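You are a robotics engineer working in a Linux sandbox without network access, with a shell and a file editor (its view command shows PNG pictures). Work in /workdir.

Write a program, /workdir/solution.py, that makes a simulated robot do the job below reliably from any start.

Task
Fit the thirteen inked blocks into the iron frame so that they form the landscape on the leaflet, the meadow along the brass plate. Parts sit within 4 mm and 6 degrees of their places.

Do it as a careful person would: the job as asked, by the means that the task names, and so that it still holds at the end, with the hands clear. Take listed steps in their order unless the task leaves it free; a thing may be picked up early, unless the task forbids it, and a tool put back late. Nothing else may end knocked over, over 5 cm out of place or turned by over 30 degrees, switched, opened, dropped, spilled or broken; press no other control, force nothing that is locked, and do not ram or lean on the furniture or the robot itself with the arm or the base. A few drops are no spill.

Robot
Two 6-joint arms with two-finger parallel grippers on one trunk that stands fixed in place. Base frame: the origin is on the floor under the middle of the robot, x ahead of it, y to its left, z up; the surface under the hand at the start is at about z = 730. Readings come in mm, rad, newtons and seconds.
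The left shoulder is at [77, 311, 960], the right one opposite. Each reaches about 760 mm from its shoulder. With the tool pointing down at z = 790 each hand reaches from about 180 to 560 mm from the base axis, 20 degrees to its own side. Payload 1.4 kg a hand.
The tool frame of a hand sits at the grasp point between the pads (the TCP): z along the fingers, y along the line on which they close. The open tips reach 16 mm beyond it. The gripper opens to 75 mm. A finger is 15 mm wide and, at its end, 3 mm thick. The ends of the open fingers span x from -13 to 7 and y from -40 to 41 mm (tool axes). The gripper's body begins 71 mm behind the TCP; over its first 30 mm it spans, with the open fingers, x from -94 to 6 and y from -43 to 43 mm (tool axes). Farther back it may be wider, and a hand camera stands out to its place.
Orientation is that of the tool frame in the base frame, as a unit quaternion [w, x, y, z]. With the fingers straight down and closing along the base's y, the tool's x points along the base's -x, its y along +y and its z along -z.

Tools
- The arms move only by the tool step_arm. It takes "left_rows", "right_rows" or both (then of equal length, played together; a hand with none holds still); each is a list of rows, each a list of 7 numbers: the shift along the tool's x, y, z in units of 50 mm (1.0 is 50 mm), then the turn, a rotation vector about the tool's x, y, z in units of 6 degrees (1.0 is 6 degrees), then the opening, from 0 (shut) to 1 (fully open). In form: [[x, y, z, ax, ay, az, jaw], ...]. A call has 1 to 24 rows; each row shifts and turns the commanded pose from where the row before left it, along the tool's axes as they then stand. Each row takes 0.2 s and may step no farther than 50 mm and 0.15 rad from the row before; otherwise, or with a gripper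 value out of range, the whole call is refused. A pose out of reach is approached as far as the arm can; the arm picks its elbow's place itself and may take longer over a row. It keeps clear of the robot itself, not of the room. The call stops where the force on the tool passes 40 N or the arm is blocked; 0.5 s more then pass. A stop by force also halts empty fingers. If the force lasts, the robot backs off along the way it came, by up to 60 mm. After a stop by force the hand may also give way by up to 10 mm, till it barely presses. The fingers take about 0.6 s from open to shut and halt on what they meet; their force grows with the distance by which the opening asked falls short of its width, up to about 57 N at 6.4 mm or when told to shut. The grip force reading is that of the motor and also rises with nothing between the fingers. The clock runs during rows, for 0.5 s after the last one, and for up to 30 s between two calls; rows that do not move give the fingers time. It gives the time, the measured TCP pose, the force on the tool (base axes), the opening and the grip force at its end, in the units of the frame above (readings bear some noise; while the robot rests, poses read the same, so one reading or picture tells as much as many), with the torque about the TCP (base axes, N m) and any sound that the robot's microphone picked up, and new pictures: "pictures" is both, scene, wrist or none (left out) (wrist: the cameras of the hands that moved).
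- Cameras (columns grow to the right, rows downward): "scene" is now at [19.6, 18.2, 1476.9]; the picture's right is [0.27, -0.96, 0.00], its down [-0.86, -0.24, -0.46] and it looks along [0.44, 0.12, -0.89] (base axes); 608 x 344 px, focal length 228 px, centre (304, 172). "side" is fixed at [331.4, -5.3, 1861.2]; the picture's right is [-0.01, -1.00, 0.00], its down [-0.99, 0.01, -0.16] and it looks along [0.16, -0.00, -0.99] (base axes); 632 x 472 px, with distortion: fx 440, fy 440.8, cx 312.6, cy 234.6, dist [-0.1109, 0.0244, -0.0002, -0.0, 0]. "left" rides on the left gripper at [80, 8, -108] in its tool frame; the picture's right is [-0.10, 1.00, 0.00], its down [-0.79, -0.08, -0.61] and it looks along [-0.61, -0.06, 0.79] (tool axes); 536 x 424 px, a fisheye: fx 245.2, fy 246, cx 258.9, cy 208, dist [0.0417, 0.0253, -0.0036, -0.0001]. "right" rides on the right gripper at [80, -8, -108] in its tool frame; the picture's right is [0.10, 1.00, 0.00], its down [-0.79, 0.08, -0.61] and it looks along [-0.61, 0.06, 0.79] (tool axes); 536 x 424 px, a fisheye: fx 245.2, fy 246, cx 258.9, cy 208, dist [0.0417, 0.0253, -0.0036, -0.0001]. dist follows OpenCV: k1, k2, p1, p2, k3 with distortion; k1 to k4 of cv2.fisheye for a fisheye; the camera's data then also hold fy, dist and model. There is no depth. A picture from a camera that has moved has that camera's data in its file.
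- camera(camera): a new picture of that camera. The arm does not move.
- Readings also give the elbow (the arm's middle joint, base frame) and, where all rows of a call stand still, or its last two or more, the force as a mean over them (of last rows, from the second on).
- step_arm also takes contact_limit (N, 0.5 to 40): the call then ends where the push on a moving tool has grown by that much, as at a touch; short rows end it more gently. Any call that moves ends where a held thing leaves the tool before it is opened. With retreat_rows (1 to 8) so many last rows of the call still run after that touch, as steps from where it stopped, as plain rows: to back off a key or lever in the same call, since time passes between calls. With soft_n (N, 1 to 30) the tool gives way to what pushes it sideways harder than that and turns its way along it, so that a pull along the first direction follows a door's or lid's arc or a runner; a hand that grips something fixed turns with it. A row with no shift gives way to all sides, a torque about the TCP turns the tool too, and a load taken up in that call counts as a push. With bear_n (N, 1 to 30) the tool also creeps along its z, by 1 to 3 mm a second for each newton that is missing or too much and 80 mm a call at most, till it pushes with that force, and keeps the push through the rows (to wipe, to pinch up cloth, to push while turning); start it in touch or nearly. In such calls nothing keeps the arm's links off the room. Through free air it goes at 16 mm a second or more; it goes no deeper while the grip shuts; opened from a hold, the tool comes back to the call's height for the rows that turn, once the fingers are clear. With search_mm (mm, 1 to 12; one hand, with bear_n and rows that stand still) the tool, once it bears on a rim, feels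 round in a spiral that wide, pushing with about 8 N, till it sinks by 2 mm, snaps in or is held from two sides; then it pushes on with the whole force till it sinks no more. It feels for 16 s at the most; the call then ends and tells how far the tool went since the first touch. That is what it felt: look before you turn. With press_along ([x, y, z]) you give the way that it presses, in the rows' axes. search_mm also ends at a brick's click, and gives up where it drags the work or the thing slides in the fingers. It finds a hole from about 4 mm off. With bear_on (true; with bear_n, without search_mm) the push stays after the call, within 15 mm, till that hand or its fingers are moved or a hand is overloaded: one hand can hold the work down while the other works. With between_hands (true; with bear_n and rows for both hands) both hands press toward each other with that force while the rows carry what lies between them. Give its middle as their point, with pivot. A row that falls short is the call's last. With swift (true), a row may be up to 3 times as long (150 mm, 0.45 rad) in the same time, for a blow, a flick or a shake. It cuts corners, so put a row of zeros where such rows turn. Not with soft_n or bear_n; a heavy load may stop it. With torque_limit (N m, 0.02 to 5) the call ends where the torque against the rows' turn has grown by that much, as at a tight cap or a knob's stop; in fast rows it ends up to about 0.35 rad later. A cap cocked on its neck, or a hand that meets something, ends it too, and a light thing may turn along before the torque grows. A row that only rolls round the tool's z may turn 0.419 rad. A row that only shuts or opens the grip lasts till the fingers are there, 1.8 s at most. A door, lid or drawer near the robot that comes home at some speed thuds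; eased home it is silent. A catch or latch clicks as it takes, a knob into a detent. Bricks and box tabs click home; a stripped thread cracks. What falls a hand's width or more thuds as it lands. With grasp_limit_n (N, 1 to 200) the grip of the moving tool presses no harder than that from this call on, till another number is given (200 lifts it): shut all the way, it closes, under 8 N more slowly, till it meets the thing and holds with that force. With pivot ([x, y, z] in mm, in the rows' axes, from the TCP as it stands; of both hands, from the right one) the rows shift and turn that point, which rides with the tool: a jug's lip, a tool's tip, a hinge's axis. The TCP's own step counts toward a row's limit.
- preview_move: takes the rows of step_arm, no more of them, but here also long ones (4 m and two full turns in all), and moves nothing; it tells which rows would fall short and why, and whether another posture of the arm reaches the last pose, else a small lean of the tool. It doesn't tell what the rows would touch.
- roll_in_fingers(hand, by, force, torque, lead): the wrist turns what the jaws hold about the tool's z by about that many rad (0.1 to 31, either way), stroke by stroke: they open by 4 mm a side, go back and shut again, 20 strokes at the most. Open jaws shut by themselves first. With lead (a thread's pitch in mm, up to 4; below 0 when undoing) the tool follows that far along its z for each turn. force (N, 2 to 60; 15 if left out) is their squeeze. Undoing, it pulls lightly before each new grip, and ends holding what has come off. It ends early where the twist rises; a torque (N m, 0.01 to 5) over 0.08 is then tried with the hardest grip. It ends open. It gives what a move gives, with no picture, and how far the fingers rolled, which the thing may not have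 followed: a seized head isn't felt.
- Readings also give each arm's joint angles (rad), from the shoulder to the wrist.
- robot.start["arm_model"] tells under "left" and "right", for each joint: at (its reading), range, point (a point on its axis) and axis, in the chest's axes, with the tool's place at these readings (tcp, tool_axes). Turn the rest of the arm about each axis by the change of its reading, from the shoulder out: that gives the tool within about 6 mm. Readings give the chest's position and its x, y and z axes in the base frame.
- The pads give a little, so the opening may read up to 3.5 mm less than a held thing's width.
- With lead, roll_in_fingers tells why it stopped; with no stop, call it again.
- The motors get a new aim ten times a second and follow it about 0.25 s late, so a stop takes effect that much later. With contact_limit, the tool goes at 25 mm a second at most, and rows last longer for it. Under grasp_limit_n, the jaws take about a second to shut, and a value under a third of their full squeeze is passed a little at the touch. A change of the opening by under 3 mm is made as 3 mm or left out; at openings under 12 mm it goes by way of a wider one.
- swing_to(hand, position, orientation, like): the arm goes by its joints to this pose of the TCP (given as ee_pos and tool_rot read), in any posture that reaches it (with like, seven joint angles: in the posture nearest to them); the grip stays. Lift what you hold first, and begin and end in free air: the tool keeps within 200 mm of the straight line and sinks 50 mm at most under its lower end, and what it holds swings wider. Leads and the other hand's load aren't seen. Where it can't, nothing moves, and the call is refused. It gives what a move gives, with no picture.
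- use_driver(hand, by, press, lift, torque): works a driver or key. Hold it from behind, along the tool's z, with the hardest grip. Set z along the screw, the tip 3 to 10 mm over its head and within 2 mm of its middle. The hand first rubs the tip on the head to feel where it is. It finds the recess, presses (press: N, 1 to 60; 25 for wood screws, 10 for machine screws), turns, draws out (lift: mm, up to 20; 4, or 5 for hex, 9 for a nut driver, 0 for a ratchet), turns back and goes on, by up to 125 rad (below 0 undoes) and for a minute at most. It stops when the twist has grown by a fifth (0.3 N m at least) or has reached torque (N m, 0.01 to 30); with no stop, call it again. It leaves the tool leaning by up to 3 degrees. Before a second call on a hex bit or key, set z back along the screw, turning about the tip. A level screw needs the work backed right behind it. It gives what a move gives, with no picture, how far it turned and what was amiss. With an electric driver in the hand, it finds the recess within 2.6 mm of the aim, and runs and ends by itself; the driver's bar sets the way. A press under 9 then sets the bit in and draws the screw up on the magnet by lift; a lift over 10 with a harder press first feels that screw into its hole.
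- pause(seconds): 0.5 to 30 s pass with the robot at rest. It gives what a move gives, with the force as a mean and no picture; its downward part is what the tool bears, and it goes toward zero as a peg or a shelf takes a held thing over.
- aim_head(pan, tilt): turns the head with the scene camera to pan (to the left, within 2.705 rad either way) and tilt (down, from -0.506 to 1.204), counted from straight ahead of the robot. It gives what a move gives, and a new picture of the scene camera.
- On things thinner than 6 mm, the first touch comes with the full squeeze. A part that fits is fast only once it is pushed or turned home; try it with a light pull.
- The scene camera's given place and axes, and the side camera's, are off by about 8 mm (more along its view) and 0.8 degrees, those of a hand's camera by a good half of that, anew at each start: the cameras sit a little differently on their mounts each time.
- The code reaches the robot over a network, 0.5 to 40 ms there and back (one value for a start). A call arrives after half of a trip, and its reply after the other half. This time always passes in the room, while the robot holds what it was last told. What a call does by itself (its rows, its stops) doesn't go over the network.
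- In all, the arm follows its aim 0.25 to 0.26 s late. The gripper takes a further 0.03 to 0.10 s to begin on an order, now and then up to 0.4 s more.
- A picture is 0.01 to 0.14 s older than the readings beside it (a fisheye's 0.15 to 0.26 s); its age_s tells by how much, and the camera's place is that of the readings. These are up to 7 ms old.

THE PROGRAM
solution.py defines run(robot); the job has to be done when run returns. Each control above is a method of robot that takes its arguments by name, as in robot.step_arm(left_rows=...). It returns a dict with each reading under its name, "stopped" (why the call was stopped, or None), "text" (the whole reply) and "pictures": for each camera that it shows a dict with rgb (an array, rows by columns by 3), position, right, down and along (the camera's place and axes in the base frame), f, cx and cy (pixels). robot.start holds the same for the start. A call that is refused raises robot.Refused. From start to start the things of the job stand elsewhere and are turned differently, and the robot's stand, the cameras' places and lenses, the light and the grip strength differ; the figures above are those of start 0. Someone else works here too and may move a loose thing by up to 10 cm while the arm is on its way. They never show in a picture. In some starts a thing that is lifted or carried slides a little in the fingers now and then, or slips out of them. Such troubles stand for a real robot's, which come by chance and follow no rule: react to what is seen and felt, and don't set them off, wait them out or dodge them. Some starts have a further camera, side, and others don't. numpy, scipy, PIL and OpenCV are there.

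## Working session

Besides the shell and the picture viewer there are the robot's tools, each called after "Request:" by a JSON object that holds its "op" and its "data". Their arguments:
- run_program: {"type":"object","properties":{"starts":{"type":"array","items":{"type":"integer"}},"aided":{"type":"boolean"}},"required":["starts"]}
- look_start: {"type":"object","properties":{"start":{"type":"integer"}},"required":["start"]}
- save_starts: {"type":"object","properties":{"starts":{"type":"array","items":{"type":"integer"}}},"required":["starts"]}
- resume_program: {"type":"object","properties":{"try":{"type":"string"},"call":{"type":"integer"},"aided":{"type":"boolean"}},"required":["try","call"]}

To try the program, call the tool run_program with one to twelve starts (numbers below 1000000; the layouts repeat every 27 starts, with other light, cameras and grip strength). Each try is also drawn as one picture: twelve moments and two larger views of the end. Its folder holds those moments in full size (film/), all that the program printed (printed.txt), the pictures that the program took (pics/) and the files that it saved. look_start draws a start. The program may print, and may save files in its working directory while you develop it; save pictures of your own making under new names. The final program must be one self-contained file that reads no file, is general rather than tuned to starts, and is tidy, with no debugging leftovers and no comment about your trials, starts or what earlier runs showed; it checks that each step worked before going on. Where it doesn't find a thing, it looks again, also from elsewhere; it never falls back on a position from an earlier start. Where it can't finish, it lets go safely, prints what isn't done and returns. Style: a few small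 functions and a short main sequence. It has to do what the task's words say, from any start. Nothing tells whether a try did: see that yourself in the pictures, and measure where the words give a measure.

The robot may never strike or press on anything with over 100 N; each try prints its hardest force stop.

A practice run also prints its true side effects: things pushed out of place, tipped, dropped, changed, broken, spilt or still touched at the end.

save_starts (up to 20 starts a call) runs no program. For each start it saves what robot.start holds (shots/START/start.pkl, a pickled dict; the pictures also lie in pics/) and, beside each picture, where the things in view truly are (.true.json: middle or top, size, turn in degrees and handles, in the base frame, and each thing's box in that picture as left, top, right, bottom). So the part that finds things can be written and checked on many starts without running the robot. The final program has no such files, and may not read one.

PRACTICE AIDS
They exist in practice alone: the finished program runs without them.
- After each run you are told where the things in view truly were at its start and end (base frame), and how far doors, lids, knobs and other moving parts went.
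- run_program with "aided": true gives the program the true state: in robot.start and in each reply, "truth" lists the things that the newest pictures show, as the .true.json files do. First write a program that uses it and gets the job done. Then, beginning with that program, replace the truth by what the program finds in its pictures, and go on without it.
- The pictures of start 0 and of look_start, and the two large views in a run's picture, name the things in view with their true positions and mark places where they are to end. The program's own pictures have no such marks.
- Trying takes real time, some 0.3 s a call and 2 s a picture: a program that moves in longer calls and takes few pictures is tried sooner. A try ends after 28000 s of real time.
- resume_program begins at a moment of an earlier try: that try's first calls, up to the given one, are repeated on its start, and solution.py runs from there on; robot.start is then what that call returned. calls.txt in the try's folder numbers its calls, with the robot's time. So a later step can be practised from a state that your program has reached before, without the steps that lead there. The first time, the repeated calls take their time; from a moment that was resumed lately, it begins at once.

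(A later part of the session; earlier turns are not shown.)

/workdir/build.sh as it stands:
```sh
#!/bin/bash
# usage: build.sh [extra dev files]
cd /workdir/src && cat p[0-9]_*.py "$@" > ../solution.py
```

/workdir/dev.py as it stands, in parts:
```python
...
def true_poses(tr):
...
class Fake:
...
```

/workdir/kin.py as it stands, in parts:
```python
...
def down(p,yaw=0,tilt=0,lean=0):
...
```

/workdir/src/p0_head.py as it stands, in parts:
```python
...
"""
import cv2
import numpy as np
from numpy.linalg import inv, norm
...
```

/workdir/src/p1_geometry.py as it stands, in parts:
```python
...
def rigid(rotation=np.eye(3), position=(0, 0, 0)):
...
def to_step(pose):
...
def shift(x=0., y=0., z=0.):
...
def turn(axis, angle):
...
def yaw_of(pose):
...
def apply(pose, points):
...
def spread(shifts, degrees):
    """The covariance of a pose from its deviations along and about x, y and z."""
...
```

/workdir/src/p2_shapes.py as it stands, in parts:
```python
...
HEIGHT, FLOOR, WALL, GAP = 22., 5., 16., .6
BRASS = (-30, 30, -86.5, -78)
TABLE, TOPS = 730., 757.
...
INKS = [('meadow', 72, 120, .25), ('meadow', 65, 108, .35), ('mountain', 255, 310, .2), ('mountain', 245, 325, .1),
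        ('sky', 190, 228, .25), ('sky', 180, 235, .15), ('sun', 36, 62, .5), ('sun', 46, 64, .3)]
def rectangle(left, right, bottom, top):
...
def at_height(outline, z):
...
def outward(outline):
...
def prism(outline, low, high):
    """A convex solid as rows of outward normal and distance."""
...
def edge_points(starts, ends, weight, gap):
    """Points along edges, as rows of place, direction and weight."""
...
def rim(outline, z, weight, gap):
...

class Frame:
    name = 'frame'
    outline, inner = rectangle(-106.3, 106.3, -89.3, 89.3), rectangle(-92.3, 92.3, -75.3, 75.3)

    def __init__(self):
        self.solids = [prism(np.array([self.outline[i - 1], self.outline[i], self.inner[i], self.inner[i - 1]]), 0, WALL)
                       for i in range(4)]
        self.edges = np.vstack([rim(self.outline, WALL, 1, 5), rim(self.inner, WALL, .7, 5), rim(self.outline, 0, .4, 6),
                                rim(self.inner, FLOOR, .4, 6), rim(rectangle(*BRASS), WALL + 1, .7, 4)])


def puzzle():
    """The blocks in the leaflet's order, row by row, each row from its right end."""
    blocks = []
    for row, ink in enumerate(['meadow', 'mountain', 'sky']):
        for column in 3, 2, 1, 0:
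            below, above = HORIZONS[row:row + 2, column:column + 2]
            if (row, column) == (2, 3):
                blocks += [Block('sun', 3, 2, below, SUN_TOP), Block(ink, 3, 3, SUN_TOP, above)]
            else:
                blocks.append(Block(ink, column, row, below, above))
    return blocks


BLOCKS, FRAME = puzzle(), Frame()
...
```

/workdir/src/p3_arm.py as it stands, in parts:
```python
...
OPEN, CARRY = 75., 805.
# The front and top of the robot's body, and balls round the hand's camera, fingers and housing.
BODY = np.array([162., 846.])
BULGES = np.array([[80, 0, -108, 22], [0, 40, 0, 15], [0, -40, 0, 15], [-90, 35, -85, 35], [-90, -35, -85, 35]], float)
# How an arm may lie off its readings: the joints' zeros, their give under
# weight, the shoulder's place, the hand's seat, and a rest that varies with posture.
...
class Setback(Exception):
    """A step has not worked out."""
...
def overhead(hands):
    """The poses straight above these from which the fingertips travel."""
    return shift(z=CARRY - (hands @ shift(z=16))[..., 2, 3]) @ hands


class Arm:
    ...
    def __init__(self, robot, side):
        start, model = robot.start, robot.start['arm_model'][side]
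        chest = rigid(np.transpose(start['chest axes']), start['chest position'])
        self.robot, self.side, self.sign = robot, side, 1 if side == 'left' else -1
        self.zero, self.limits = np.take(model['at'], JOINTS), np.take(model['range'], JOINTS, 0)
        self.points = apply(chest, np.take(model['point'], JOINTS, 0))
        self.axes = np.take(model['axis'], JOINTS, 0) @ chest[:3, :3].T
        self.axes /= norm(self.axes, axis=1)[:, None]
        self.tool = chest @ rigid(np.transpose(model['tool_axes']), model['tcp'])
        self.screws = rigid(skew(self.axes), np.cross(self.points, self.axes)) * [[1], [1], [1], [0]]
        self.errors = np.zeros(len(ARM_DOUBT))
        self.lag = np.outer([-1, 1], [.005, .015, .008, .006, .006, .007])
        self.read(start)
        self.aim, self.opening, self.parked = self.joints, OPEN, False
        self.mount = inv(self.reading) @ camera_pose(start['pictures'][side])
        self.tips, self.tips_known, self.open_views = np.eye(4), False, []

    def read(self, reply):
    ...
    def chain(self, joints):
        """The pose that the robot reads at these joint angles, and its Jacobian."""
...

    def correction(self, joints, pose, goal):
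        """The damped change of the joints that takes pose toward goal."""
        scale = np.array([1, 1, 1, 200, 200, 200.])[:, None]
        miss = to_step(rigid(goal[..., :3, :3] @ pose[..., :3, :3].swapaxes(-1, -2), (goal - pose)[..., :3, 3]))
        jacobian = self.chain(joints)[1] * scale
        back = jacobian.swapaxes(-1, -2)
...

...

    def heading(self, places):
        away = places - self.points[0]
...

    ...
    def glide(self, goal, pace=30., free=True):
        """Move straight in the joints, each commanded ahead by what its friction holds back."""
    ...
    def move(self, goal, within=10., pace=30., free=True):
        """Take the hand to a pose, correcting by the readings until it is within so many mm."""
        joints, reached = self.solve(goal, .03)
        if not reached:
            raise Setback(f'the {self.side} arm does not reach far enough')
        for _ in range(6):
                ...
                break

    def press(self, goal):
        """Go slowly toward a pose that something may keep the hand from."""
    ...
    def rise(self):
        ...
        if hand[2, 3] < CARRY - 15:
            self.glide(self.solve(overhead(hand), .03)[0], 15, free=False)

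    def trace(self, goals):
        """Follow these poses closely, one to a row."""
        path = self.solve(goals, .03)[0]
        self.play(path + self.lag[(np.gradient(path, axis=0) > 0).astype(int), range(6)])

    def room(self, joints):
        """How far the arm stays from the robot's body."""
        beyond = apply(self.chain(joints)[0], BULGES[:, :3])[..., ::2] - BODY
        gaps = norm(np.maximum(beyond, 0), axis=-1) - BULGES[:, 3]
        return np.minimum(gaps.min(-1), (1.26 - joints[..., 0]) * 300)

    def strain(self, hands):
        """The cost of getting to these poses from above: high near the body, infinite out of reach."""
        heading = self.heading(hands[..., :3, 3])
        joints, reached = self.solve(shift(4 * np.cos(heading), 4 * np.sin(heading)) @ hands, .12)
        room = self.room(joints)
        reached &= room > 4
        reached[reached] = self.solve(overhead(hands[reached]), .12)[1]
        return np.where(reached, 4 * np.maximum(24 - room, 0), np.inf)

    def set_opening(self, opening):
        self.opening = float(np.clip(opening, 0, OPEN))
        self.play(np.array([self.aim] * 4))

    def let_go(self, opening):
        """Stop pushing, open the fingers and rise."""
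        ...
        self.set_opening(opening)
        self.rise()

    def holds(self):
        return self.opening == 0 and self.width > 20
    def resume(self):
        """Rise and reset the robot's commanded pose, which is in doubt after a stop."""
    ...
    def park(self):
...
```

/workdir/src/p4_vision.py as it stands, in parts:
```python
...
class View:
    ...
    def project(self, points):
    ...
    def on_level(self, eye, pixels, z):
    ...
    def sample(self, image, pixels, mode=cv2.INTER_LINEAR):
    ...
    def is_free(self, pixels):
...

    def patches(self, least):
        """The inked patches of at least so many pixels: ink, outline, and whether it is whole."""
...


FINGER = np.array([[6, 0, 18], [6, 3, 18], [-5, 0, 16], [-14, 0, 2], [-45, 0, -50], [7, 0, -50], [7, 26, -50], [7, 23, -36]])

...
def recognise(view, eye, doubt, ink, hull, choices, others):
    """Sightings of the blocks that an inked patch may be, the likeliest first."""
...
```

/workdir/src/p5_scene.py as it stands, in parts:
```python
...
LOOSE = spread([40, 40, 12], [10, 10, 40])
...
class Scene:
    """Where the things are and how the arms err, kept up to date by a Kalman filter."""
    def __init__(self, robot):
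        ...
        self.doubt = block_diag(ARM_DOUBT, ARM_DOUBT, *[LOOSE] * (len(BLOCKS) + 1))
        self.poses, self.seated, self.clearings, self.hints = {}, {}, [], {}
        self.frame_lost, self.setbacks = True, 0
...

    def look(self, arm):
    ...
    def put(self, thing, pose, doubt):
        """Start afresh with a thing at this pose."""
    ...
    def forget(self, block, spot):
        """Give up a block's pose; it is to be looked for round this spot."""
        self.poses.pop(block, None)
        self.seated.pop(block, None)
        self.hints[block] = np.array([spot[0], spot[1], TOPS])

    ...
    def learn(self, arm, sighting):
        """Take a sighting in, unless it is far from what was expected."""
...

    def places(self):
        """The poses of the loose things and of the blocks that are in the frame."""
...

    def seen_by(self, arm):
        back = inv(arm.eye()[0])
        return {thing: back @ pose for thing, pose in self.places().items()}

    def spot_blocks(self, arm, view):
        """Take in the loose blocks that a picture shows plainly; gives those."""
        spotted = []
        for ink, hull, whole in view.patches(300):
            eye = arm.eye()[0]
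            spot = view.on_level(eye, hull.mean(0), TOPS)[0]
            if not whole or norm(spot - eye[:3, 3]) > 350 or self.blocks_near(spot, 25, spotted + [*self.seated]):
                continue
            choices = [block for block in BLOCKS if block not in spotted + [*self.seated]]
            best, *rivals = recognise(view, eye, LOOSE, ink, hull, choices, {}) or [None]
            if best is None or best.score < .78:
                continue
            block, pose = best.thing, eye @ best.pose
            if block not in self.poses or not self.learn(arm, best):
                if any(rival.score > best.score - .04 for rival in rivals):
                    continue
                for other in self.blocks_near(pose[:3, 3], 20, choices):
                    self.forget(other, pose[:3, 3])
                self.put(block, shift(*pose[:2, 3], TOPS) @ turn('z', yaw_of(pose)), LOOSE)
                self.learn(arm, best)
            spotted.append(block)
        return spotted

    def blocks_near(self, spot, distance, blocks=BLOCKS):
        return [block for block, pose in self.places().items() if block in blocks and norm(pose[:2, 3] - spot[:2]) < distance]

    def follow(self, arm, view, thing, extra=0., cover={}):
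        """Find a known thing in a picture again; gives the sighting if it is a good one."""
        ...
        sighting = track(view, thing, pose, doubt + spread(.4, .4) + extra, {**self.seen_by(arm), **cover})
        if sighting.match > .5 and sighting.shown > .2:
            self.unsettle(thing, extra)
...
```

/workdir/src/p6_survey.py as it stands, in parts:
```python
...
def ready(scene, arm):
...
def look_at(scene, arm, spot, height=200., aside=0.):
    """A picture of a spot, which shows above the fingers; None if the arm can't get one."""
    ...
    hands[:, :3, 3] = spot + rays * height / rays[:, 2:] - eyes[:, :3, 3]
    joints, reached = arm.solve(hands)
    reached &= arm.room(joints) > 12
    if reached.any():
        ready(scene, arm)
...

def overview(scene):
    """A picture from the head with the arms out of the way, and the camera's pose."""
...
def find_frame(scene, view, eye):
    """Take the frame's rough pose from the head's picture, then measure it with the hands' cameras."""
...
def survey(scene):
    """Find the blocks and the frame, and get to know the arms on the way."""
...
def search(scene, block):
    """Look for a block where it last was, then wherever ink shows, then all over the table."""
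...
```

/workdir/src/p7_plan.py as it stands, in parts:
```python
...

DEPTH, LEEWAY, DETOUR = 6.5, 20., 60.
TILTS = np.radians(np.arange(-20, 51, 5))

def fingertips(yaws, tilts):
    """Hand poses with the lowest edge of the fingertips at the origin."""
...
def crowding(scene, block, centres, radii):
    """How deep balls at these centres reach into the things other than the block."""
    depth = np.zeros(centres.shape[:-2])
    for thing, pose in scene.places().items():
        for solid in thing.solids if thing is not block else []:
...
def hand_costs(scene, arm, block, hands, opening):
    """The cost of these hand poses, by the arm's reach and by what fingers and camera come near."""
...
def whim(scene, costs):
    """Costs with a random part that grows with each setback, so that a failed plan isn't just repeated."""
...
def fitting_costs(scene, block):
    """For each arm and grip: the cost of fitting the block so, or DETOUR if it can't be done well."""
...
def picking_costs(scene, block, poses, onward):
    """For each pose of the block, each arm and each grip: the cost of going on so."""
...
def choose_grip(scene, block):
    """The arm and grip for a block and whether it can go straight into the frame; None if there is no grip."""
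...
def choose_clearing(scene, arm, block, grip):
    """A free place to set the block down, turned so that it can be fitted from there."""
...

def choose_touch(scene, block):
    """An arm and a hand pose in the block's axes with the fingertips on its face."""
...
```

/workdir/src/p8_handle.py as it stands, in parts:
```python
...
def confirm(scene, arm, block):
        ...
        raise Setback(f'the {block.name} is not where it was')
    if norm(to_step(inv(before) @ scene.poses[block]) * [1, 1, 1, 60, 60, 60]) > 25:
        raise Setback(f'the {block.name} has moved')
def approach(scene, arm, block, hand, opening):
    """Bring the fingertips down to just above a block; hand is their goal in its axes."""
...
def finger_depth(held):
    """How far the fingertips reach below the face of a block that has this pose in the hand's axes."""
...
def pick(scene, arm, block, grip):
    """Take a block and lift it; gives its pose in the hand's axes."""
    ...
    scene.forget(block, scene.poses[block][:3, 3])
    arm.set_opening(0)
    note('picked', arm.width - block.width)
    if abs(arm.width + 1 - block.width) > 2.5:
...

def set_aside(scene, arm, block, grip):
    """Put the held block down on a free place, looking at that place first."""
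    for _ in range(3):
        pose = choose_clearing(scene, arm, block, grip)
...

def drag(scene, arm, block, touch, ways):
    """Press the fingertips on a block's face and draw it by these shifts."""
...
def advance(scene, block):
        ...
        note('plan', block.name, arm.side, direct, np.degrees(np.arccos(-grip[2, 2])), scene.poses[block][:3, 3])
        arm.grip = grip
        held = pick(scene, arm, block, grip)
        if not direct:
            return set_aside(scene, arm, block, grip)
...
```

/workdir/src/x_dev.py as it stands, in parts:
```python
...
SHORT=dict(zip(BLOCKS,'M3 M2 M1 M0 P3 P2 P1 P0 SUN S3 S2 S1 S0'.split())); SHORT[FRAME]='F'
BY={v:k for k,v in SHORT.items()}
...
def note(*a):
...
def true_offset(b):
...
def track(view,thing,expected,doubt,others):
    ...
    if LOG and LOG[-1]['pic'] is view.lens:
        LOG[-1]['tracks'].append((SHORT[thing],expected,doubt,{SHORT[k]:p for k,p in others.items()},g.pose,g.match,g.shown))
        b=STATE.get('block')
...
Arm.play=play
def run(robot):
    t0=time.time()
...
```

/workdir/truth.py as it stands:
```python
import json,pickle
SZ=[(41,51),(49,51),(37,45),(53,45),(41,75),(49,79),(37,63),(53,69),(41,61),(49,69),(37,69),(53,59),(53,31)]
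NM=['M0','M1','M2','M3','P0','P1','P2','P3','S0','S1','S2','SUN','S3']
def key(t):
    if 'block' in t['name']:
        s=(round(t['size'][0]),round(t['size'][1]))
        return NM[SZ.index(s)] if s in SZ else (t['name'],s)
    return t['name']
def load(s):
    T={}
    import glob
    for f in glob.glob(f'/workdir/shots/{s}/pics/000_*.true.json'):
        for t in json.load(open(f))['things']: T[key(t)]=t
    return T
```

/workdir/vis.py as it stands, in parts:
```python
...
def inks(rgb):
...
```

View /workdir/v/a.png

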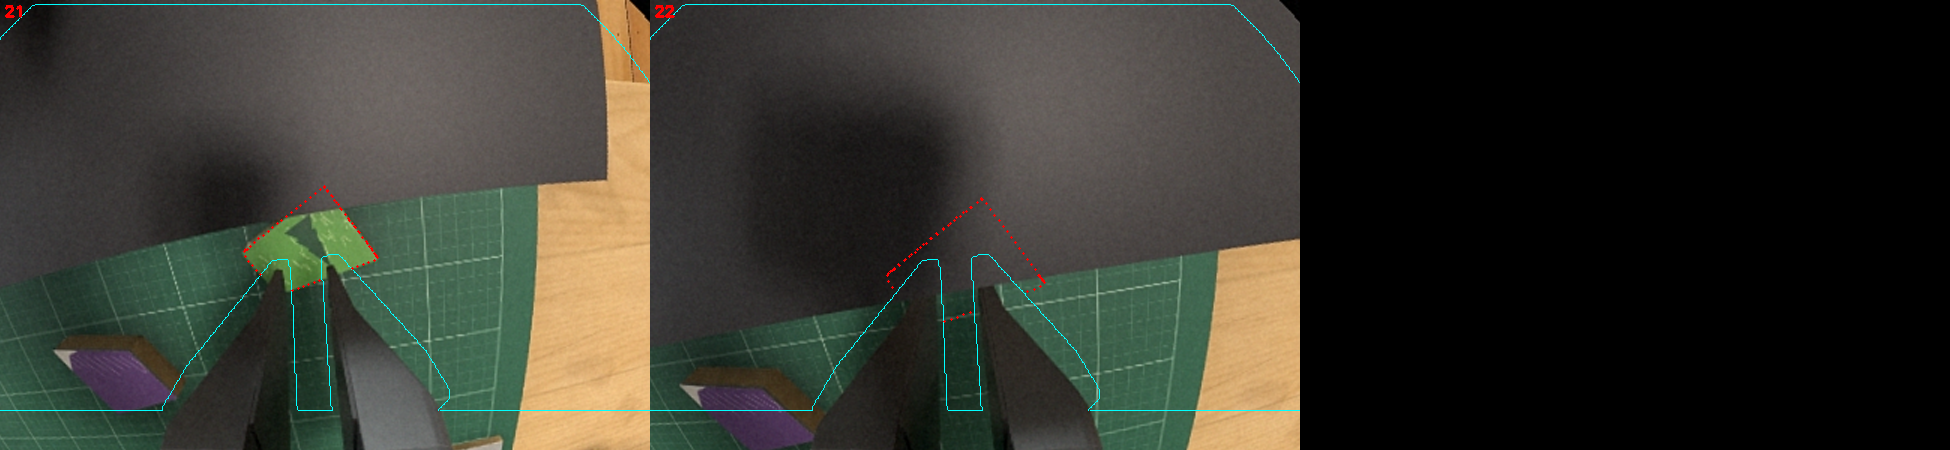

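```bash
cd /workdir; cat > d3.py <<'EOF'
import sys,re,numpy as np
np.set_printoptions(precision=1,suppress=True,linewidth=200)
def vec(s): return np.array(re.search(r'\[([^\]]*)\]',s).group(1).split(),float)
for run in sys.argv[1:]:
    rows=[];first=False
    for l in open(f'runs/{run}/notes.txt'):
        if l.startswith('plan'): col=int(l.split()[3]); tilt=float(l.split()[6]); first=True
        if l.startswith('down'): d=float(l.split()[-1])
        if l.startswith('near'): n=float(l.split()[-1])
        if 'TRUE [' in l: T=vec(l.split('TRUE')[1])
        if l.startswith('seen') and first:
            first=False
            if col<4: rows.append([d,n,T[2]-.3,vec(l)[2]])
    r=np.array(rows); print(run,len(r),'mean down/near/true/seen',r.mean(0),'true-down',r[:,2]-r[:,0])
EOF
python d3.py 010_start{0,7,22,45,46}
```

```text
010_start0 8 mean down/near/true/seen [6.1 7.8 7.9 7.8] true-down [0.5 3.1 1.5 1.8 2.5 2.2 1.8 1. ]
010_start7 6 mean down/near/true/seen [6.4 8.7 8.3 8.1] true-down [1.7 2.2 1.9 1.3 1.3 3. ]
010_start22 12 mean down/near/true/seen [ 6.4  8.   8.5 10.5] true-down [0.7 3.9 1.4 3.1 1.1 2.1 1.9 2.8 2.7 1.6 2.2 1.3]
010_start45 7 mean down/near/true/seen [7.  7.5 7.7 7.9] true-down [ 0.8  2.   1.9 -0.   1.2 -0.2 -0.9]
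010_start46 10 mean down/near/true/seen [6.6 8.3 8.3 8.5] true-down [ 1.7  2.5  2.5  2.4  2.2  1.9  2.3 -0.9  0.8  1.4]
```

```bash
cd /workdir; python - <<'EOF'
def sub(p,old,new):
    s=open(p).read(); assert s.count(old)==1,(p,old,s.count(old)); open(p,'w').write(s.replace(old,new))
# ---- shapes
p='src/p2_shapes.py'
s=open(p).read(); a=s.index('class Frame:'); b=s.index('def puzzle():')
s=s[:a]+'''class Frame:
    """The frame together with the blocks that are in it."""
    name = 'frame'
    outline, inner = rectangle(-106.3, 106.3, -89.3, 89.3), rectangle(-92.3, 92.3, -75.3, 75.3)

    def __init__(self):
        self.fill([])

    def fill(self, blocks):
        self.blocks = blocks
        self.solids = [prism(np.array([self.outline[i - 1], self.outline[i], self.inner[i], self.inner[i - 1]]), 0, WALL)
                       for i in range(4)]
        edges = [rim(self.outline, WALL, 1, 5), rim(self.inner, WALL, .7, 5), rim(self.outline, 0, .4, 6),
                 rim(self.inner, FLOOR, .4, 6), rim(rectangle(*BRASS), WALL + 1, .7, 4)]
        for block in blocks:
            corners = apply(block.snug, at_height(block.outline, 0))
            plain = np.array([True, block.column == 3, True, block.column == 0])
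            self.solids.append(prism(corners[:, :2], FLOOR, FLOOR + HEIGHT))
            edges.append(edge_points(corners[plain], np.roll(corners, -1, 0)[plain], 1, 5))
        self.edges = np.vstack(edges)


'''+s[b:]
open(p,'w').write(s)
# ---- arm
p='src/p3_arm.py'
sub(p,'''# The front and top of the robot's body, and balls round the hand's camera, fingers and housing.
BODY = np.array([162., 846.])
BULGES = np.array([[80, 0, -108, 22], [0, 40, 0, 15], [0, -40, 0, 15], [-90, 35, -85, 35], [-90, -35, -85, 35]], float)
''','''# The front and top of the robot's body; balls round the hand's camera, its line of sight, fingers and housing.
BODY = np.array([162., 846.])
BULGES = np.array([[80, 0, -108, 22], [63, 0, -78, 6], [50, 0, -55, 6], [0, 40, 0, 15], [0, -40, 0, 15],
                   [-90, 35, -85, 35], [-90, -35, -85, 35]], float)
MISS_SCALE = np.array([1, 1, 1, 60, 60, 60.])
''')
sub(p,'''    """The poses straight above these from which the fingertips travel."""
    return shift(z=CARRY - (hands @ shift(z=16))[..., 2, 3]) @ hands
''','''    """The poses above these, and clear of the body, from which the fingertips travel."""
    tips = (hands @ shift(z=16))[..., :3, 3]
    return shift(np.maximum(225 - tips[..., 0], 0), 0, CARRY - tips[..., 2]) @ hands
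''')
sub(p,'self.aim, self.opening, self.parked = self.joints, OPEN, False','self.aim, self.opening, self.grip, self.parked = self.joints, OPEN, None, False')
s=open(p).read(); a=s.index('    def correction('); b=s.index('    def heading(')
s=s[:a]+'''    def correction(self, joints, pose, goal, loose=True):
        """The damped change of the loose joints that takes pose toward goal."""
        miss = to_step(rigid(goal[..., :3, :3] @ pose[..., :3, :3].swapaxes(-1, -2), (goal - pose)[..., :3, 3]))
        jacobian = self.chain(joints)[1] * MISS_SCALE[:, None] * loose
        back = jacobian.swapaxes(-1, -2)
        step = np.linalg.solve(back @ jacobian + 25 * np.eye(6), back @ (miss * MISS_SCALE)[..., None])[..., 0]
        return step / np.maximum(1, np.abs(step).max(-1, keepdims=True) / .6)

    def solve(self, goals, margin=.03):
        """Joint angles that put the hand at the goals, and how far they miss."""
        low, high = self.limits[:, 0] + margin + [0, 0, .22, 0, 0, 0], self.limits[:, 1] - margin
        joints = np.array([0, 1, 1, 1, 1.57, 0]) - np.multiply.outer(
            self.heading(goals[..., :3, 3]), [self.sign, 0, 0, 0, 0, 0])
        for step in range(13):
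            loose = step < 10 or ((low < joints) & (joints < high))[..., None, :]
            joints = np.clip(joints + self.correction(joints, self.hand(joints), goals, loose), low, high)
        return joints, norm(to_step(inv(goals) @ self.hand(joints)) * MISS_SCALE, axis=-1)

'''+s[b:]
open(p,'w').write(s)
sub(p,'''        joints, reached = self.solve(goal, .03)
        if not reached:
''','''        joints, miss = self.solve(goal)
        if miss > 4.5:
''')
sub(p,"self.glide(self.solve(overhead(hand), .03)[0], 15, free=False)","self.glide(self.solve(overhead(hand))[0], 15, free=False)")
sub(p,"path = self.solve(goals, .03)[0]","path = self.solve(goals)[0]")
s=open(p).read(); a=s.index('    def room('); b=s.index('    def set_opening(')
s=s[:a]+'''    def room(self, joints):
        """How far the arm stays from the robot's body and from its own shoulder."""
        balls = apply(self.chain(joints)[0], BULGES[:, :3])
        gaps = norm(np.maximum(balls[..., ::2] - BODY, 0), axis=-1) - BULGES[:, 3]
        shoulder = norm(balls[..., 0, :2] - self.points[0, :2], axis=-1) - 110
        return np.min([gaps.min(-1), shoulder, (1.26 - joints[..., 0]) * 300], 0)

    def strain(self, hands):
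        """The cost of getting to these poses from above: high near the body, infinite out of reach."""
        heading = self.heading(hands[..., :3, 3])
        joints, miss = self.solve(shift(4 * np.cos(heading), 4 * np.sin(heading)) @ hands, .12)
        room = self.room(joints)
        reached = (miss < .3) & (room > 4)
        reached[reached] = self.solve(overhead(hands[reached]), .12)[1] < .3
        return np.where(reached, 4 * np.maximum(24 - room, 0), np.inf)

'''+s[b:]
open(p,'w').write(s)
sub(p,'''        self.rise()
        self.aim = self.joints
''','''        with suppress(Setback):
            self.rise()
        self.aim = self.joints
''')
sub('src/p0_head.py','import cv2\n','from contextlib import suppress\n\nimport cv2\n')
# ---- scene
p='src/p5_scene.py'
sub(p,'self.poses, self.seated, self.clearings, self.hints = {}, {}, [], {}','self.poses, self.clearings, self.hints = {}, [], {}')
sub(p,"        self.seated.pop(block, None)\n","        FRAME.fill([other for other in FRAME.blocks if other is not block])\n")
s=open(p).read(); a=s.index('    def places('); b=s.index('    def follow(')
s=s[:a]+'''    def seen_by(self, arm):
        back = inv(arm.eye()[0])
        return {thing: back @ pose for thing, pose in self.poses.items()}

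    def spot_blocks(self, arm, view):
        """Take in the loose blocks that a picture shows plainly; gives those."""
        spotted = []
        for ink, hull, whole in view.patches(300):
            eye = arm.eye()[0]
            spot = view.on_level(eye, hull.mean(0), TOPS)[0]
            if not whole or norm(spot - eye[:3, 3]) > 350 or set(self.blocks_near(spot, 25)) & set(spotted):
                continue
            choices = [block for block in BLOCKS if block not in spotted]
            best, *rivals = recognise(view, eye, LOOSE, ink, hull, choices, {}) or [None]
            if best is None or best.score < .78 or best.thing in FRAME.blocks:
                continue
            block, pose = best.thing, eye @ best.pose
            if block not in self.poses or not self.learn(arm, best):
                if any(rival.score > best.score - .04 for rival in rivals):
                    continue
                for other in self.blocks_near(pose[:3, 3], 20):
                    self.forget(other, pose[:3, 3])
                self.put(block, shift(*pose[:2, 3], TOPS) @ turn('z', yaw_of(pose)), LOOSE)
                self.learn(arm, best)
            spotted.append(block)
        return spotted

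    def blocks_near(self, spot, distance):
        return [block for block in BLOCKS if block in self.poses and norm(self.poses[block][:2, 3] - spot[:2]) < distance]

'''+s[b:]
s=s.replace("if sighting.match > .5 and sighting.shown > .2:","if sighting.match > .5 and sighting.shown > .15:")
open(p,'w').write(s)
p='src/p6_survey.py'
sub(p,'''    joints, reached = arm.solve(hands)
    reached &= arm.room(joints) > 12
''','''    joints, miss = arm.solve(hands, .05)
    reached = (miss < .3) & (arm.room(joints) > 12)
''')
# ---- plan
p='src/p7_plan.py'
sub(p,'DEPTH, LEEWAY, DETOUR = 6.5, 20., 60.','DEPTH, LEEWAY, DETOUR = 5.3, 20., 60.')
sub(p,'np.arange(-20, 51, 5)','np.arange(-30, 51, 5)')
sub(p,'for thing, pose in scene.places().items():','for thing, pose in scene.poses.items():')
s=open(p).read(); a=s.index('def choose_touch(')
s=s[:a]+'''def choose_touch(scene, block, hook):
    """An arm and a hand pose in the block's axes, with the fingertips on its face or hooked behind it."""
    pose, points, options = scene.poses[block], rim(block.outline, 0, 1, 2)[:, :2] @ [1, 1j], []
    asides, tilts, rolls = (each.ravel() for each in np.meshgrid(
        np.arange(-1.5, 1.6, .25), TILTS[TILTS < (1 if hook else .6)], [0, -1.2, 1.2] if hook else [0]))
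    for arm in scene.arms:
        yaws = arm.heading(pose[:3, 3]) - yaw_of(pose) + asides
        seen = points * np.exp(-1j * yaws)[:, None]
        beyond = hook * (np.where(np.abs(seen.imag) < 8, seen.real, 0).max(1) + 10)
        touches = shift(beyond * np.cos(yaws), beyond * np.sin(yaws)) @ fingertips(yaws, tilts) @ turn('z', rolls)
        slant = hook * np.arccos(np.abs(outward(block.outline) @ [np.cos(yaws), np.sin(yaws)]).max(0).clip(0, 1))
        costs = hand_costs(scene, arm, block, pose @ shift(z=-8 * hook) @ touches, 0)
        costs = whim(scene, costs + np.degrees(np.abs(tilts)) + 10 * (np.abs(asides) + np.abs(rolls)) + 30 * slant)
        options.append((costs.min(), arm, touches[costs.argmin()], yaws[costs.argmin()] + yaw_of(pose)))
    cost, *choice = min(options, key=lambda option: option[0])
    if np.isinf(cost):
        raise Setback(f'the {block.name} is out of reach')
    return choice


def choose_way(scene, arm, block, touch, turns):
    """The shift in one of these directions that draws a block, past the other things, to where it can be gripped."""
    turns, lengths = turns[:, None], np.arange(20, 141, 20)
    ways = shift(lengths * np.cos(turns), lengths * np.sin(turns))
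    ends = ways @ scene.poses[block]
    onward = picking_costs(scene, block, ends.reshape(-1, 4, 4), fitting_costs(scene, block)).min((1, 2))
    onward = np.minimum(onward.reshape(ends.shape[:2]), 200 + np.abs(norm(ends[..., :2, 3] - arm.points[0, :2], axis=-1) - 350))
    onward = (onward + np.c_[np.full(len(turns), 400), onward[:, :-1]]) / 2
    bumps = 4 * crowding(scene, block, apply(ends, rim(block.outline, 8 - HEIGHT, 1, 12)[:, :3]), 6)
    costs = onward + np.cumsum(bumps + np.minimum(hand_costs(scene, arm, block, ends @ touch, 0), 300), 1) + lengths / 5
    return ways[np.unravel_index(whim(scene, costs).argmin(), costs.shape)][:3, 3]
'''
open(p,'w').write(s)
# ---- handling
p='src/p8_handle.py'
s=open(p).read(); a=s.index('def drag(')
s=s[:a]+'''def drag(scene, arm, block, touch, ways, hook=False):
    """Set the fingertips on or behind a block and draw it by these shifts."""
    approach(scene, arm, block, touch, 0 if hook else 16)
    hand = scene.poses[block] @ shift(z=-12 if hook else -20) @ touch
    scene.forget(block, scene.poses[block][:3, 3] + ways[-1])
    arm.press(hand)
    for start, end in zip([np.zeros(3), *ways], ways):
        arm.trace(shift(*np.linspace(start, end, int(norm(end - start) / 7) + 3).T) @ hand)
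    arm.rise()
    arm.set_opening(OPEN)


def fetch(scene, block):
    """Draw a block that can't be gripped where it lies to where it can."""
    hook = min(norm(scene.poses[block][:2, 3] - arm.points[0, :2]) for arm in scene.arms) > 500
    arm, touch, yaw = choose_touch(scene, block, hook)
    turns = yaw + np.pi + np.radians(np.arange(-30, 31, 15) if hook else np.arange(0, 360, 15))
    way = choose_way(scene, arm, block, touch, turns)
    note('DRAG', block.name, arm.side, hook, np.degrees(np.arccos(-touch[2, 2])), scene.poses[block][:3, 3], way)
    drag(scene, arm, block, touch, [way], hook)


def study_hold(scene, arm, block, held):
    """Measure the frame anew, and give the held block's pose in the hand's axes."""
    view, hand = scene.look(arm), inv(arm.mount) @ arm.tips
    sighting = track(view, block, hand @ held, spread([2.5, 4, 3], [5, 2, 2]), {FRAME: scene.seen_by(arm)[FRAME]})
    if sighting.match < .55:
        raise Setback(f'the {block.name} does not show well in the fingers')
    if not scene.follow(arm, view, FRAME, cover={block: sighting.pose}):
        scene.frame_lost = True
        raise Setback('the frame is not where it was')
    return inv(hand) @ sighting.pose


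def insert(scene, arm, block, held):
    """Slide the held block against its neighbours, which stand above the frame's wall, and let it down."""
    def over(x, y, z):
        return scene.poses[FRAME] @ shift(x, y, z) @ block.snug @ inv(held)

    def offset():
        return to_step(inv(scene.poses[FRAME] @ block.snug) @ arm.hand() @ held)

    slope, middle = outward(block.outline)[0], (WALL - FLOOR + HEIGHT) / 2
    clear, pushes = (-6, 6 * (slope[0] - 1) / slope[1]), np.array([(8, 3), (3, -10), (8, -6)])
    if block.column < 3:
        early = pushes if block.row else [(8, clear[1])]
    else:
        early = [(-5, -9)] if block.row == 3 else []
    arm.move(overhead(over(*clear, 0)))
    held = study_hold(scene, arm, block, held)
    for _ in range(2):
        arm.move(over(*clear, HEIGHT + 8), 3, 12)
        held = study_hold(scene, arm, block, held)
        note('near', offset(), finger_depth(held))
        if not 1 < finger_depth(held) < 11:
            raise Setback(f'the {block.name} sits badly in the fingers')
        arm.move(over(*clear, middle), (3, 3, 2), 8)
        note('mid', offset())
        for push in early:
            arm.press(over(*push, middle))
        note('early', offset())
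        low = finger_depth(held) - (2 if block.column < 3 else 4)
        arm.press(over(*np.clip([clear, *early][-1], [-6, -4], [5, 12]), low - 3 * bool(len(early))))
        note('low', offset())
        for vigour in 1, 1.5:
            for push in pushes * vigour:
                arm.press(over(*push, low))
            held = study_hold(scene, arm, block, held)
            x, y, z = offset()[:3]
            note('seen', offset())
            if x > 4 or y < -4.5 or z > middle:
                break
            if max(-x, y) < 2.5 * vigour:
                return arm.let_go(block.width + LEEWAY)
    raise Setback(f'the {block.name} does not go in')


def check_seat(scene, arm, view, block):
    """Note from a picture whether a block lies flat in its place or loose near it."""
    scene.forget(block, (scene.poses[FRAME] @ block.snug)[:3, 3])
    others = scene.seen_by(arm)
    sighting = track(view, block, others[FRAME] @ block.snug, spread([3, 3, 4], [6, 6, 3]), others)
    pose = inv(others[FRAME]) @ sighting.pose
    miss = apply(inv(block.home) @ pose, at_height(block.outline, 0)) - at_height(block.outline, 0)
    note('after', to_step(inv(block.snug) @ pose), sighting.match, np.abs(miss[:, 2]).max())
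    if sighting.match > .5 and np.abs(miss[:, 2]).max() < 5 + min(scene.setbacks, 2) and norm(miss[:, :2].mean(0)) < 4.5:
        FRAME.fill([*FRAME.blocks, block])
    elif sighting.match > .6:
        scene.put(block, scene.poses[FRAME] @ pose, spread(2, 3))


def advance(scene, block):
    """Take a block one step on: into its place if that can be done, else to where it is easier to take."""
    if scene.frame_lost:
        find_frame(scene, *overview(scene))
    if block not in scene.poses:
        search(scene, block)
    miss = to_step(inv(scene.poses[FRAME] @ block.snug) @ scene.poses[block])
    choice = choose_grip(scene, block)
    if norm(miss[:2]) < 12 and abs(miss[5]) < .25 and (choice is None or scene.setbacks % 3 < 2):
        arm, touch, _ = choose_touch(scene, block, False)
        note('RUB', miss)
        ways = np.array([[12, 2, 0], [2, -14, 0], [10, -8, 0]]) - miss[:3] * [1, 1, 0]
        drag(scene, arm, block, touch, ways @ scene.poses[FRAME][:3, :3].T)
    elif choice is None:
        return fetch(scene, block)
    else:
        arm, grip, direct = choice
        note('plan', block.name, arm.side, direct, np.degrees(np.arcsin(-grip[2, 0])), scene.poses[block][:3, 3])
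        held = pick(scene, arm, block, grip)
        if not direct:
            return set_aside(scene, arm, block)
        insert(scene, arm, block, held)
    view = scene.look(arm)
    scene.follow(arm, view, FRAME, cover={block: scene.seen_by(arm)[FRAME] @ block.snug})
    check_seat(scene, arm, view, block)
    if block not in FRAME.blocks:
        raise Setback(f'the {block.name} does not lie flat in its place')


def recover(scene, block):
    """Get both hands free and above the things after a setback."""
    for arm in scene.arms:
        if not arm.parked or arm.holds():
            arm.resume()
        if arm.holds():
            if scene.frame_lost:
                find_frame(scene, *overview(scene))
            ready(scene, arm)
            set_aside(scene, arm, block)
        elif arm.opening == 0:
            scene.forget(block, arm.hand()[:3, 3])
            arm.set_opening(OPEN)
'''
s=s.replace('''def set_aside(scene, arm, block, grip):
    """Put the held block down on a free place, looking at that place first."""
''','''def set_aside(scene, arm, block):
    """Put the held block down on a free place, looking at that place first."""
    grip = arm.grip
''')
s=s.replace('''    arm.set_opening(0)
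    note(''','''    arm.grip = grip
    arm.set_opening(0)
    note(''')
s=s.replace("* [1, 1, 1, 60, 60, 60]) > 25","* MISS_SCALE) > 25")
open(p,'w').write(s)
EOF
cat > src/p9_main.py <<'EOF'


# ---------------------------------------------------------------- the job

def persist(scene, block, step, is_done, tries):
    """Repeat a step until it has worked, recovering from setbacks in between."""
    scene.setbacks, shaken = 0, False
    for _ in range(tries):
        try:
            if shaken:
                recover(scene, block)
            shaken = False
            step()
            if is_done():
                return
        except (Setback, scene.robot.Refused) as setback:
            print(f'Trying again: {setback}.')
            note('SETBACK', setback)
            scene.setbacks, shaken = scene.setbacks + 1, True
    recover(scene, block)
    raise Setback('too many setbacks')


def inspect(scene):
    """Look at the whole landscape, and strike from it the blocks that don't lie as they should."""
    if scene.frame_lost:
        find_frame(scene, *overview(scene))
    for arm in sorted(scene.arms, key=lambda arm: arm.parked):
        view = look_at(scene, arm, scene.poses[FRAME][:3, 3], 190)
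        if view and scene.follow(arm, view, FRAME):
            for block in BLOCKS:
                pose = scene.seen_by(arm)[FRAME] @ block.snug
                share = view.inked(block.ink, view.project(apply(pose, rim(block.outline * .7, 0, 1, 3)[:, :3])))
                note('ink', block.name, share)
                if share < .15:
                    scene.forget(block, (scene.poses[FRAME] @ block.snug)[:3, 3])
            return
    scene.frame_lost = True
    raise Setback('the frame is not where it was')


def run(robot):
    scene = Scene(robot)
    try:
        persist(scene, None, lambda: survey(scene), lambda: True, 3)
        for _ in range(3):
            for block in BLOCKS:
                if block not in FRAME.blocks:
                    persist(scene, block, lambda: advance(scene, block), lambda: block in FRAME.blocks, 14)
            persist(scene, None, lambda: inspect(scene), lambda: True, 3)
            if len(FRAME.blocks) == len(BLOCKS):
                break
    except (Setback, robot.Refused) as setback:
        print(f'Stopping: {setback}.')
    for arm in scene.arms:
        with suppress(Setback, robot.Refused):
            arm.park()
    missing = [block.name for block in BLOCKS if block not in FRAME.blocks]
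    print('Not fitted: ' + ', '.join(missing) + '.' if missing else 'All thirteen blocks lie in the frame.')
EOF
python - <<'EOF'
p='/workdir/src/p4_vision.py'; s=open(p).read()
a=s.index('    def patches('); b=s.index('FINGER = ')
s=s[:a]+'''    def inks(self):
        hue, saturation, value = cv2.split(cv2.cvtColor(self.rgb / 255, cv2.COLOR_RGB2HSV))
        for ink, low, high, pale in INKS:
            yield ink, ((hue > low) & (hue < high) & (saturation > pale) & (value > .14)) * self.free

    def inked(self, ink, pixels):
        """The share of these pixels that show the ink, or that don't show the room at all."""
        return max(np.mean((self.sample(mask, pixels, cv2.INTER_NEAREST) > 0) | ~self.is_free(pixels))
                   for name, mask in self.inks() if name == ink)

    def patches(self, least):
        """The inked patches of at least so many pixels: ink, outline, and whether it is whole."""
        inside = cv2.erode(self.free, np.ones((3, 3), np.uint8))
        for ink, mask in self.inks():
            for step in cv2.MORPH_CLOSE, cv2.MORPH_OPEN:
                mask = cv2.morphologyEx(mask, step, np.ones((3, 3), np.uint8))
            for outline in cv2.findContours(mask, cv2.RETR_EXTERNAL, cv2.CHAIN_APPROX_NONE)[0]:
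                hull = cv2.convexHull(outline)
                if cv2.contourArea(hull) >= least and len(hull) >= 4:
                    yield ink, hull, inside[outline[:, 0, 1], outline[:, 0, 0]].mean() > .9


'''+s[b:]
open(p,'w').write(s)
p='/workdir/src/x_dev.py'; s=open(p).read()
a=s.index('def run(robot):')
s=s[:a]+'''_persist=persist
def persist(scene,block,*a):
    STATE['block']=block; t=time.time()
    _persist(scene,block,*a)
    if block: note('DONE',SHORT[block],scene.setbacks,true_offset(block),int(time.time()-t))
    else: note('missing',[SHORT[b] for b in BLOCKS if b not in scene.poses and b not in FRAME.blocks],int(time.time()-t))
_run=run
def run(robot):
    t0=time.time()
    try: _run(robot)
    finally:
        pickle.dump(LOG,open('log.pkl','wb')); print('real',int(time.time()-t0),STATE['pics'])
'''
s=s.replace("{SHORT[k]:p for k,p in others.items()},g.pose,g.match,g.shown))","{SHORT[k]:p for k,p in others.items()},g.pose,g.match,g.shown)); LOG[-1].setdefault('seated',[SHORT[b] for b in FRAME.blocks])")
open(p,'w').write(s)
p='/workdir/v1.py'; s=open(p).read()
s=s.replace("    P={}\n","    P={}; FRAME.fill([BY[n] for n in e.get('seated',[])])\n")
open(p,'w').write(s)
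EOF
cat > c2.py <<'EOF'
from dev import *
off=np.array([float(sys.argv[1]),0,0])
for s in map(int,sys.argv[2:]):
    st=pickle.load(open(f'shots/{s}/start.pkl','rb')); W=true_poses(list(truth.load(s).values())); S=Scene(Fake(st)); S.poses={k:shift(*off)@p for k,p in W.items()}; FRAME.fill([])
    S.clearings=[p[:3,3] for b,p in S.poses.items() if b is not FRAME]; out=[]; t=time.time()
    for b in BLOCKS:
        o=SHORT[b]
        for k in range(6):
            c=choose_grip(S,b)
            if c is None:
                hook = min(norm(S.poses[b][:2, 3] - arm.points[0, :2]) for arm in S.arms) > 500
                try: arm,g,yaw=choose_touch(S,b,hook)
                except Setback as e: o+=' FAIL'; k=9; break
                w=choose_way(S,arm,b,g,yaw + np.pi + np.radians(np.arange(-30, 31, 15) if hook else np.arange(0, 360, 15)))
                o+=' %s%s%d%s(%d,%d)'%('HOOK' if hook else 'DRAG',arm.side[0],round(np.degrees(np.arccos(-g[2,2]))),'R'*int(abs(g[2,1])>.1),*w[:2]); S.poses[b]=shift(*w)@S.poses[b]; continue
            arm,g,d=c; o+=' %s%d'%(arm.side[0],round(np.degrees(np.arcsin(-g[2,0]))))
            if d: break
            S.poses[b]=choose_clearing(S,arm,b,g); o+='>'
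        del S.poses[b]; FRAME.fill([*FRAME.blocks,b])
        if k>1 or 'DRAG' in o or 'HOOK' in o or '-' in o: out.append(o)
    print(s,int(time.time()-t),' | '.join(out),flush=True)
EOF
./build.sh; export OMP_NUM_THREADS=1 OPENBLAS_NUM_THREADS=1; (timeout 560 python c2.py 12 0 2 3 5 7 8 11 12 14 16 18 19 22 > /tmp/a.txt 2>&1 &  timeout 560 python c2.py -14 11 14 18 22 5 2 10 1 13 17 20 24 > /tmp/b.txt 2>&1; wait); cat /tmp/a.txt /tmp/b.txt
```

```text
0 38 M1 HOOKr35(-79,3) r0 | P3 HOOKl40(-99,1) l5> r25 | SUN l0> l-15 | S3 r50> l-10 | S1 HOOKr50(-139,-3) r0> l0 | S0 HOOKl50(-123,66) l0
2 30 P2 l-5> l10 | S3 HOOKl50R(-39,7) r40> r20
3 35 P2 HOOKl45(-139,-13) l0 | S1 HOOKr50R(-139,-15) HOOKr25(-36,16) r0> l0
5 33 P2 HOOKl35(-83,55) l0 | P1 l-5> l0 | S1 HOOKr50(-139,9) r5
7 28 S3 HOOKr50R(-133,-43) r20> l35 | S0 HOOKl45R(-40,44) l30
8 38 P3 HOOKl35(-113,-40) l0> r0 | S3 HOOKr35(-59,-3) r20 | S2 HOOKr40(-119,5) r0 | S1 HOOKr45(-134,37) r0
11 32 M3 l-20> l0 | S3 HOOKl45R(-72,34) l30
12 28 S0 HOOKl35R(-95,101) l10
14 27 S3 HOOKr45R(-79,10) l40> r20
16 28 S1 HOOKr45(-130,50) r5 | S0 HOOKr45R(-113,-81) r0
18 28 S1 HOOKr45R(-139,-16) HOOKr20(-36,15) r10
19 26 S1 HOOKr50R(-136,29) r20> l25
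22 25 SUN l-5 | S0 HOOKl35R(-116,78) l15
11 33 M3 DRAGl30(112,-41) l0 | P1 l-5> l0 | S3 HOOKl35R(-66,-44) r25
14 28 M2 DRAGr25(87,-47) r0 | S3 HOOKr40(-83,-112) r15
18 26 P1 l-10 | S1 HOOKr50(-138,-18) r5
22 25 M0 DRAGr30(77,91) l0 | SUN l-5
5 35 M0 r-5> r0 | P2 HOOKl30(-56,19) l0 | P1 l-10> l0 | S1 HOOKr40(-105,-91) r0
2 28 M0 r-10> l0
10 27 M0 r-5> l0 | S0 l-10> l10
1 26 
13 31 S1 HOOKr35(-97,21) r0> l5 | S0 HOOKl30(-77,21) l0
17 25 S0 HOOKr30(-64,-47) r5
20 26 P2 HOOKl25(-55,23) l0
24 22 
```

```bash
cd /workdir; ./build.sh x_dev.py; python -c "import solution"; rm -f notes.txt
```

```text
(no output)
```

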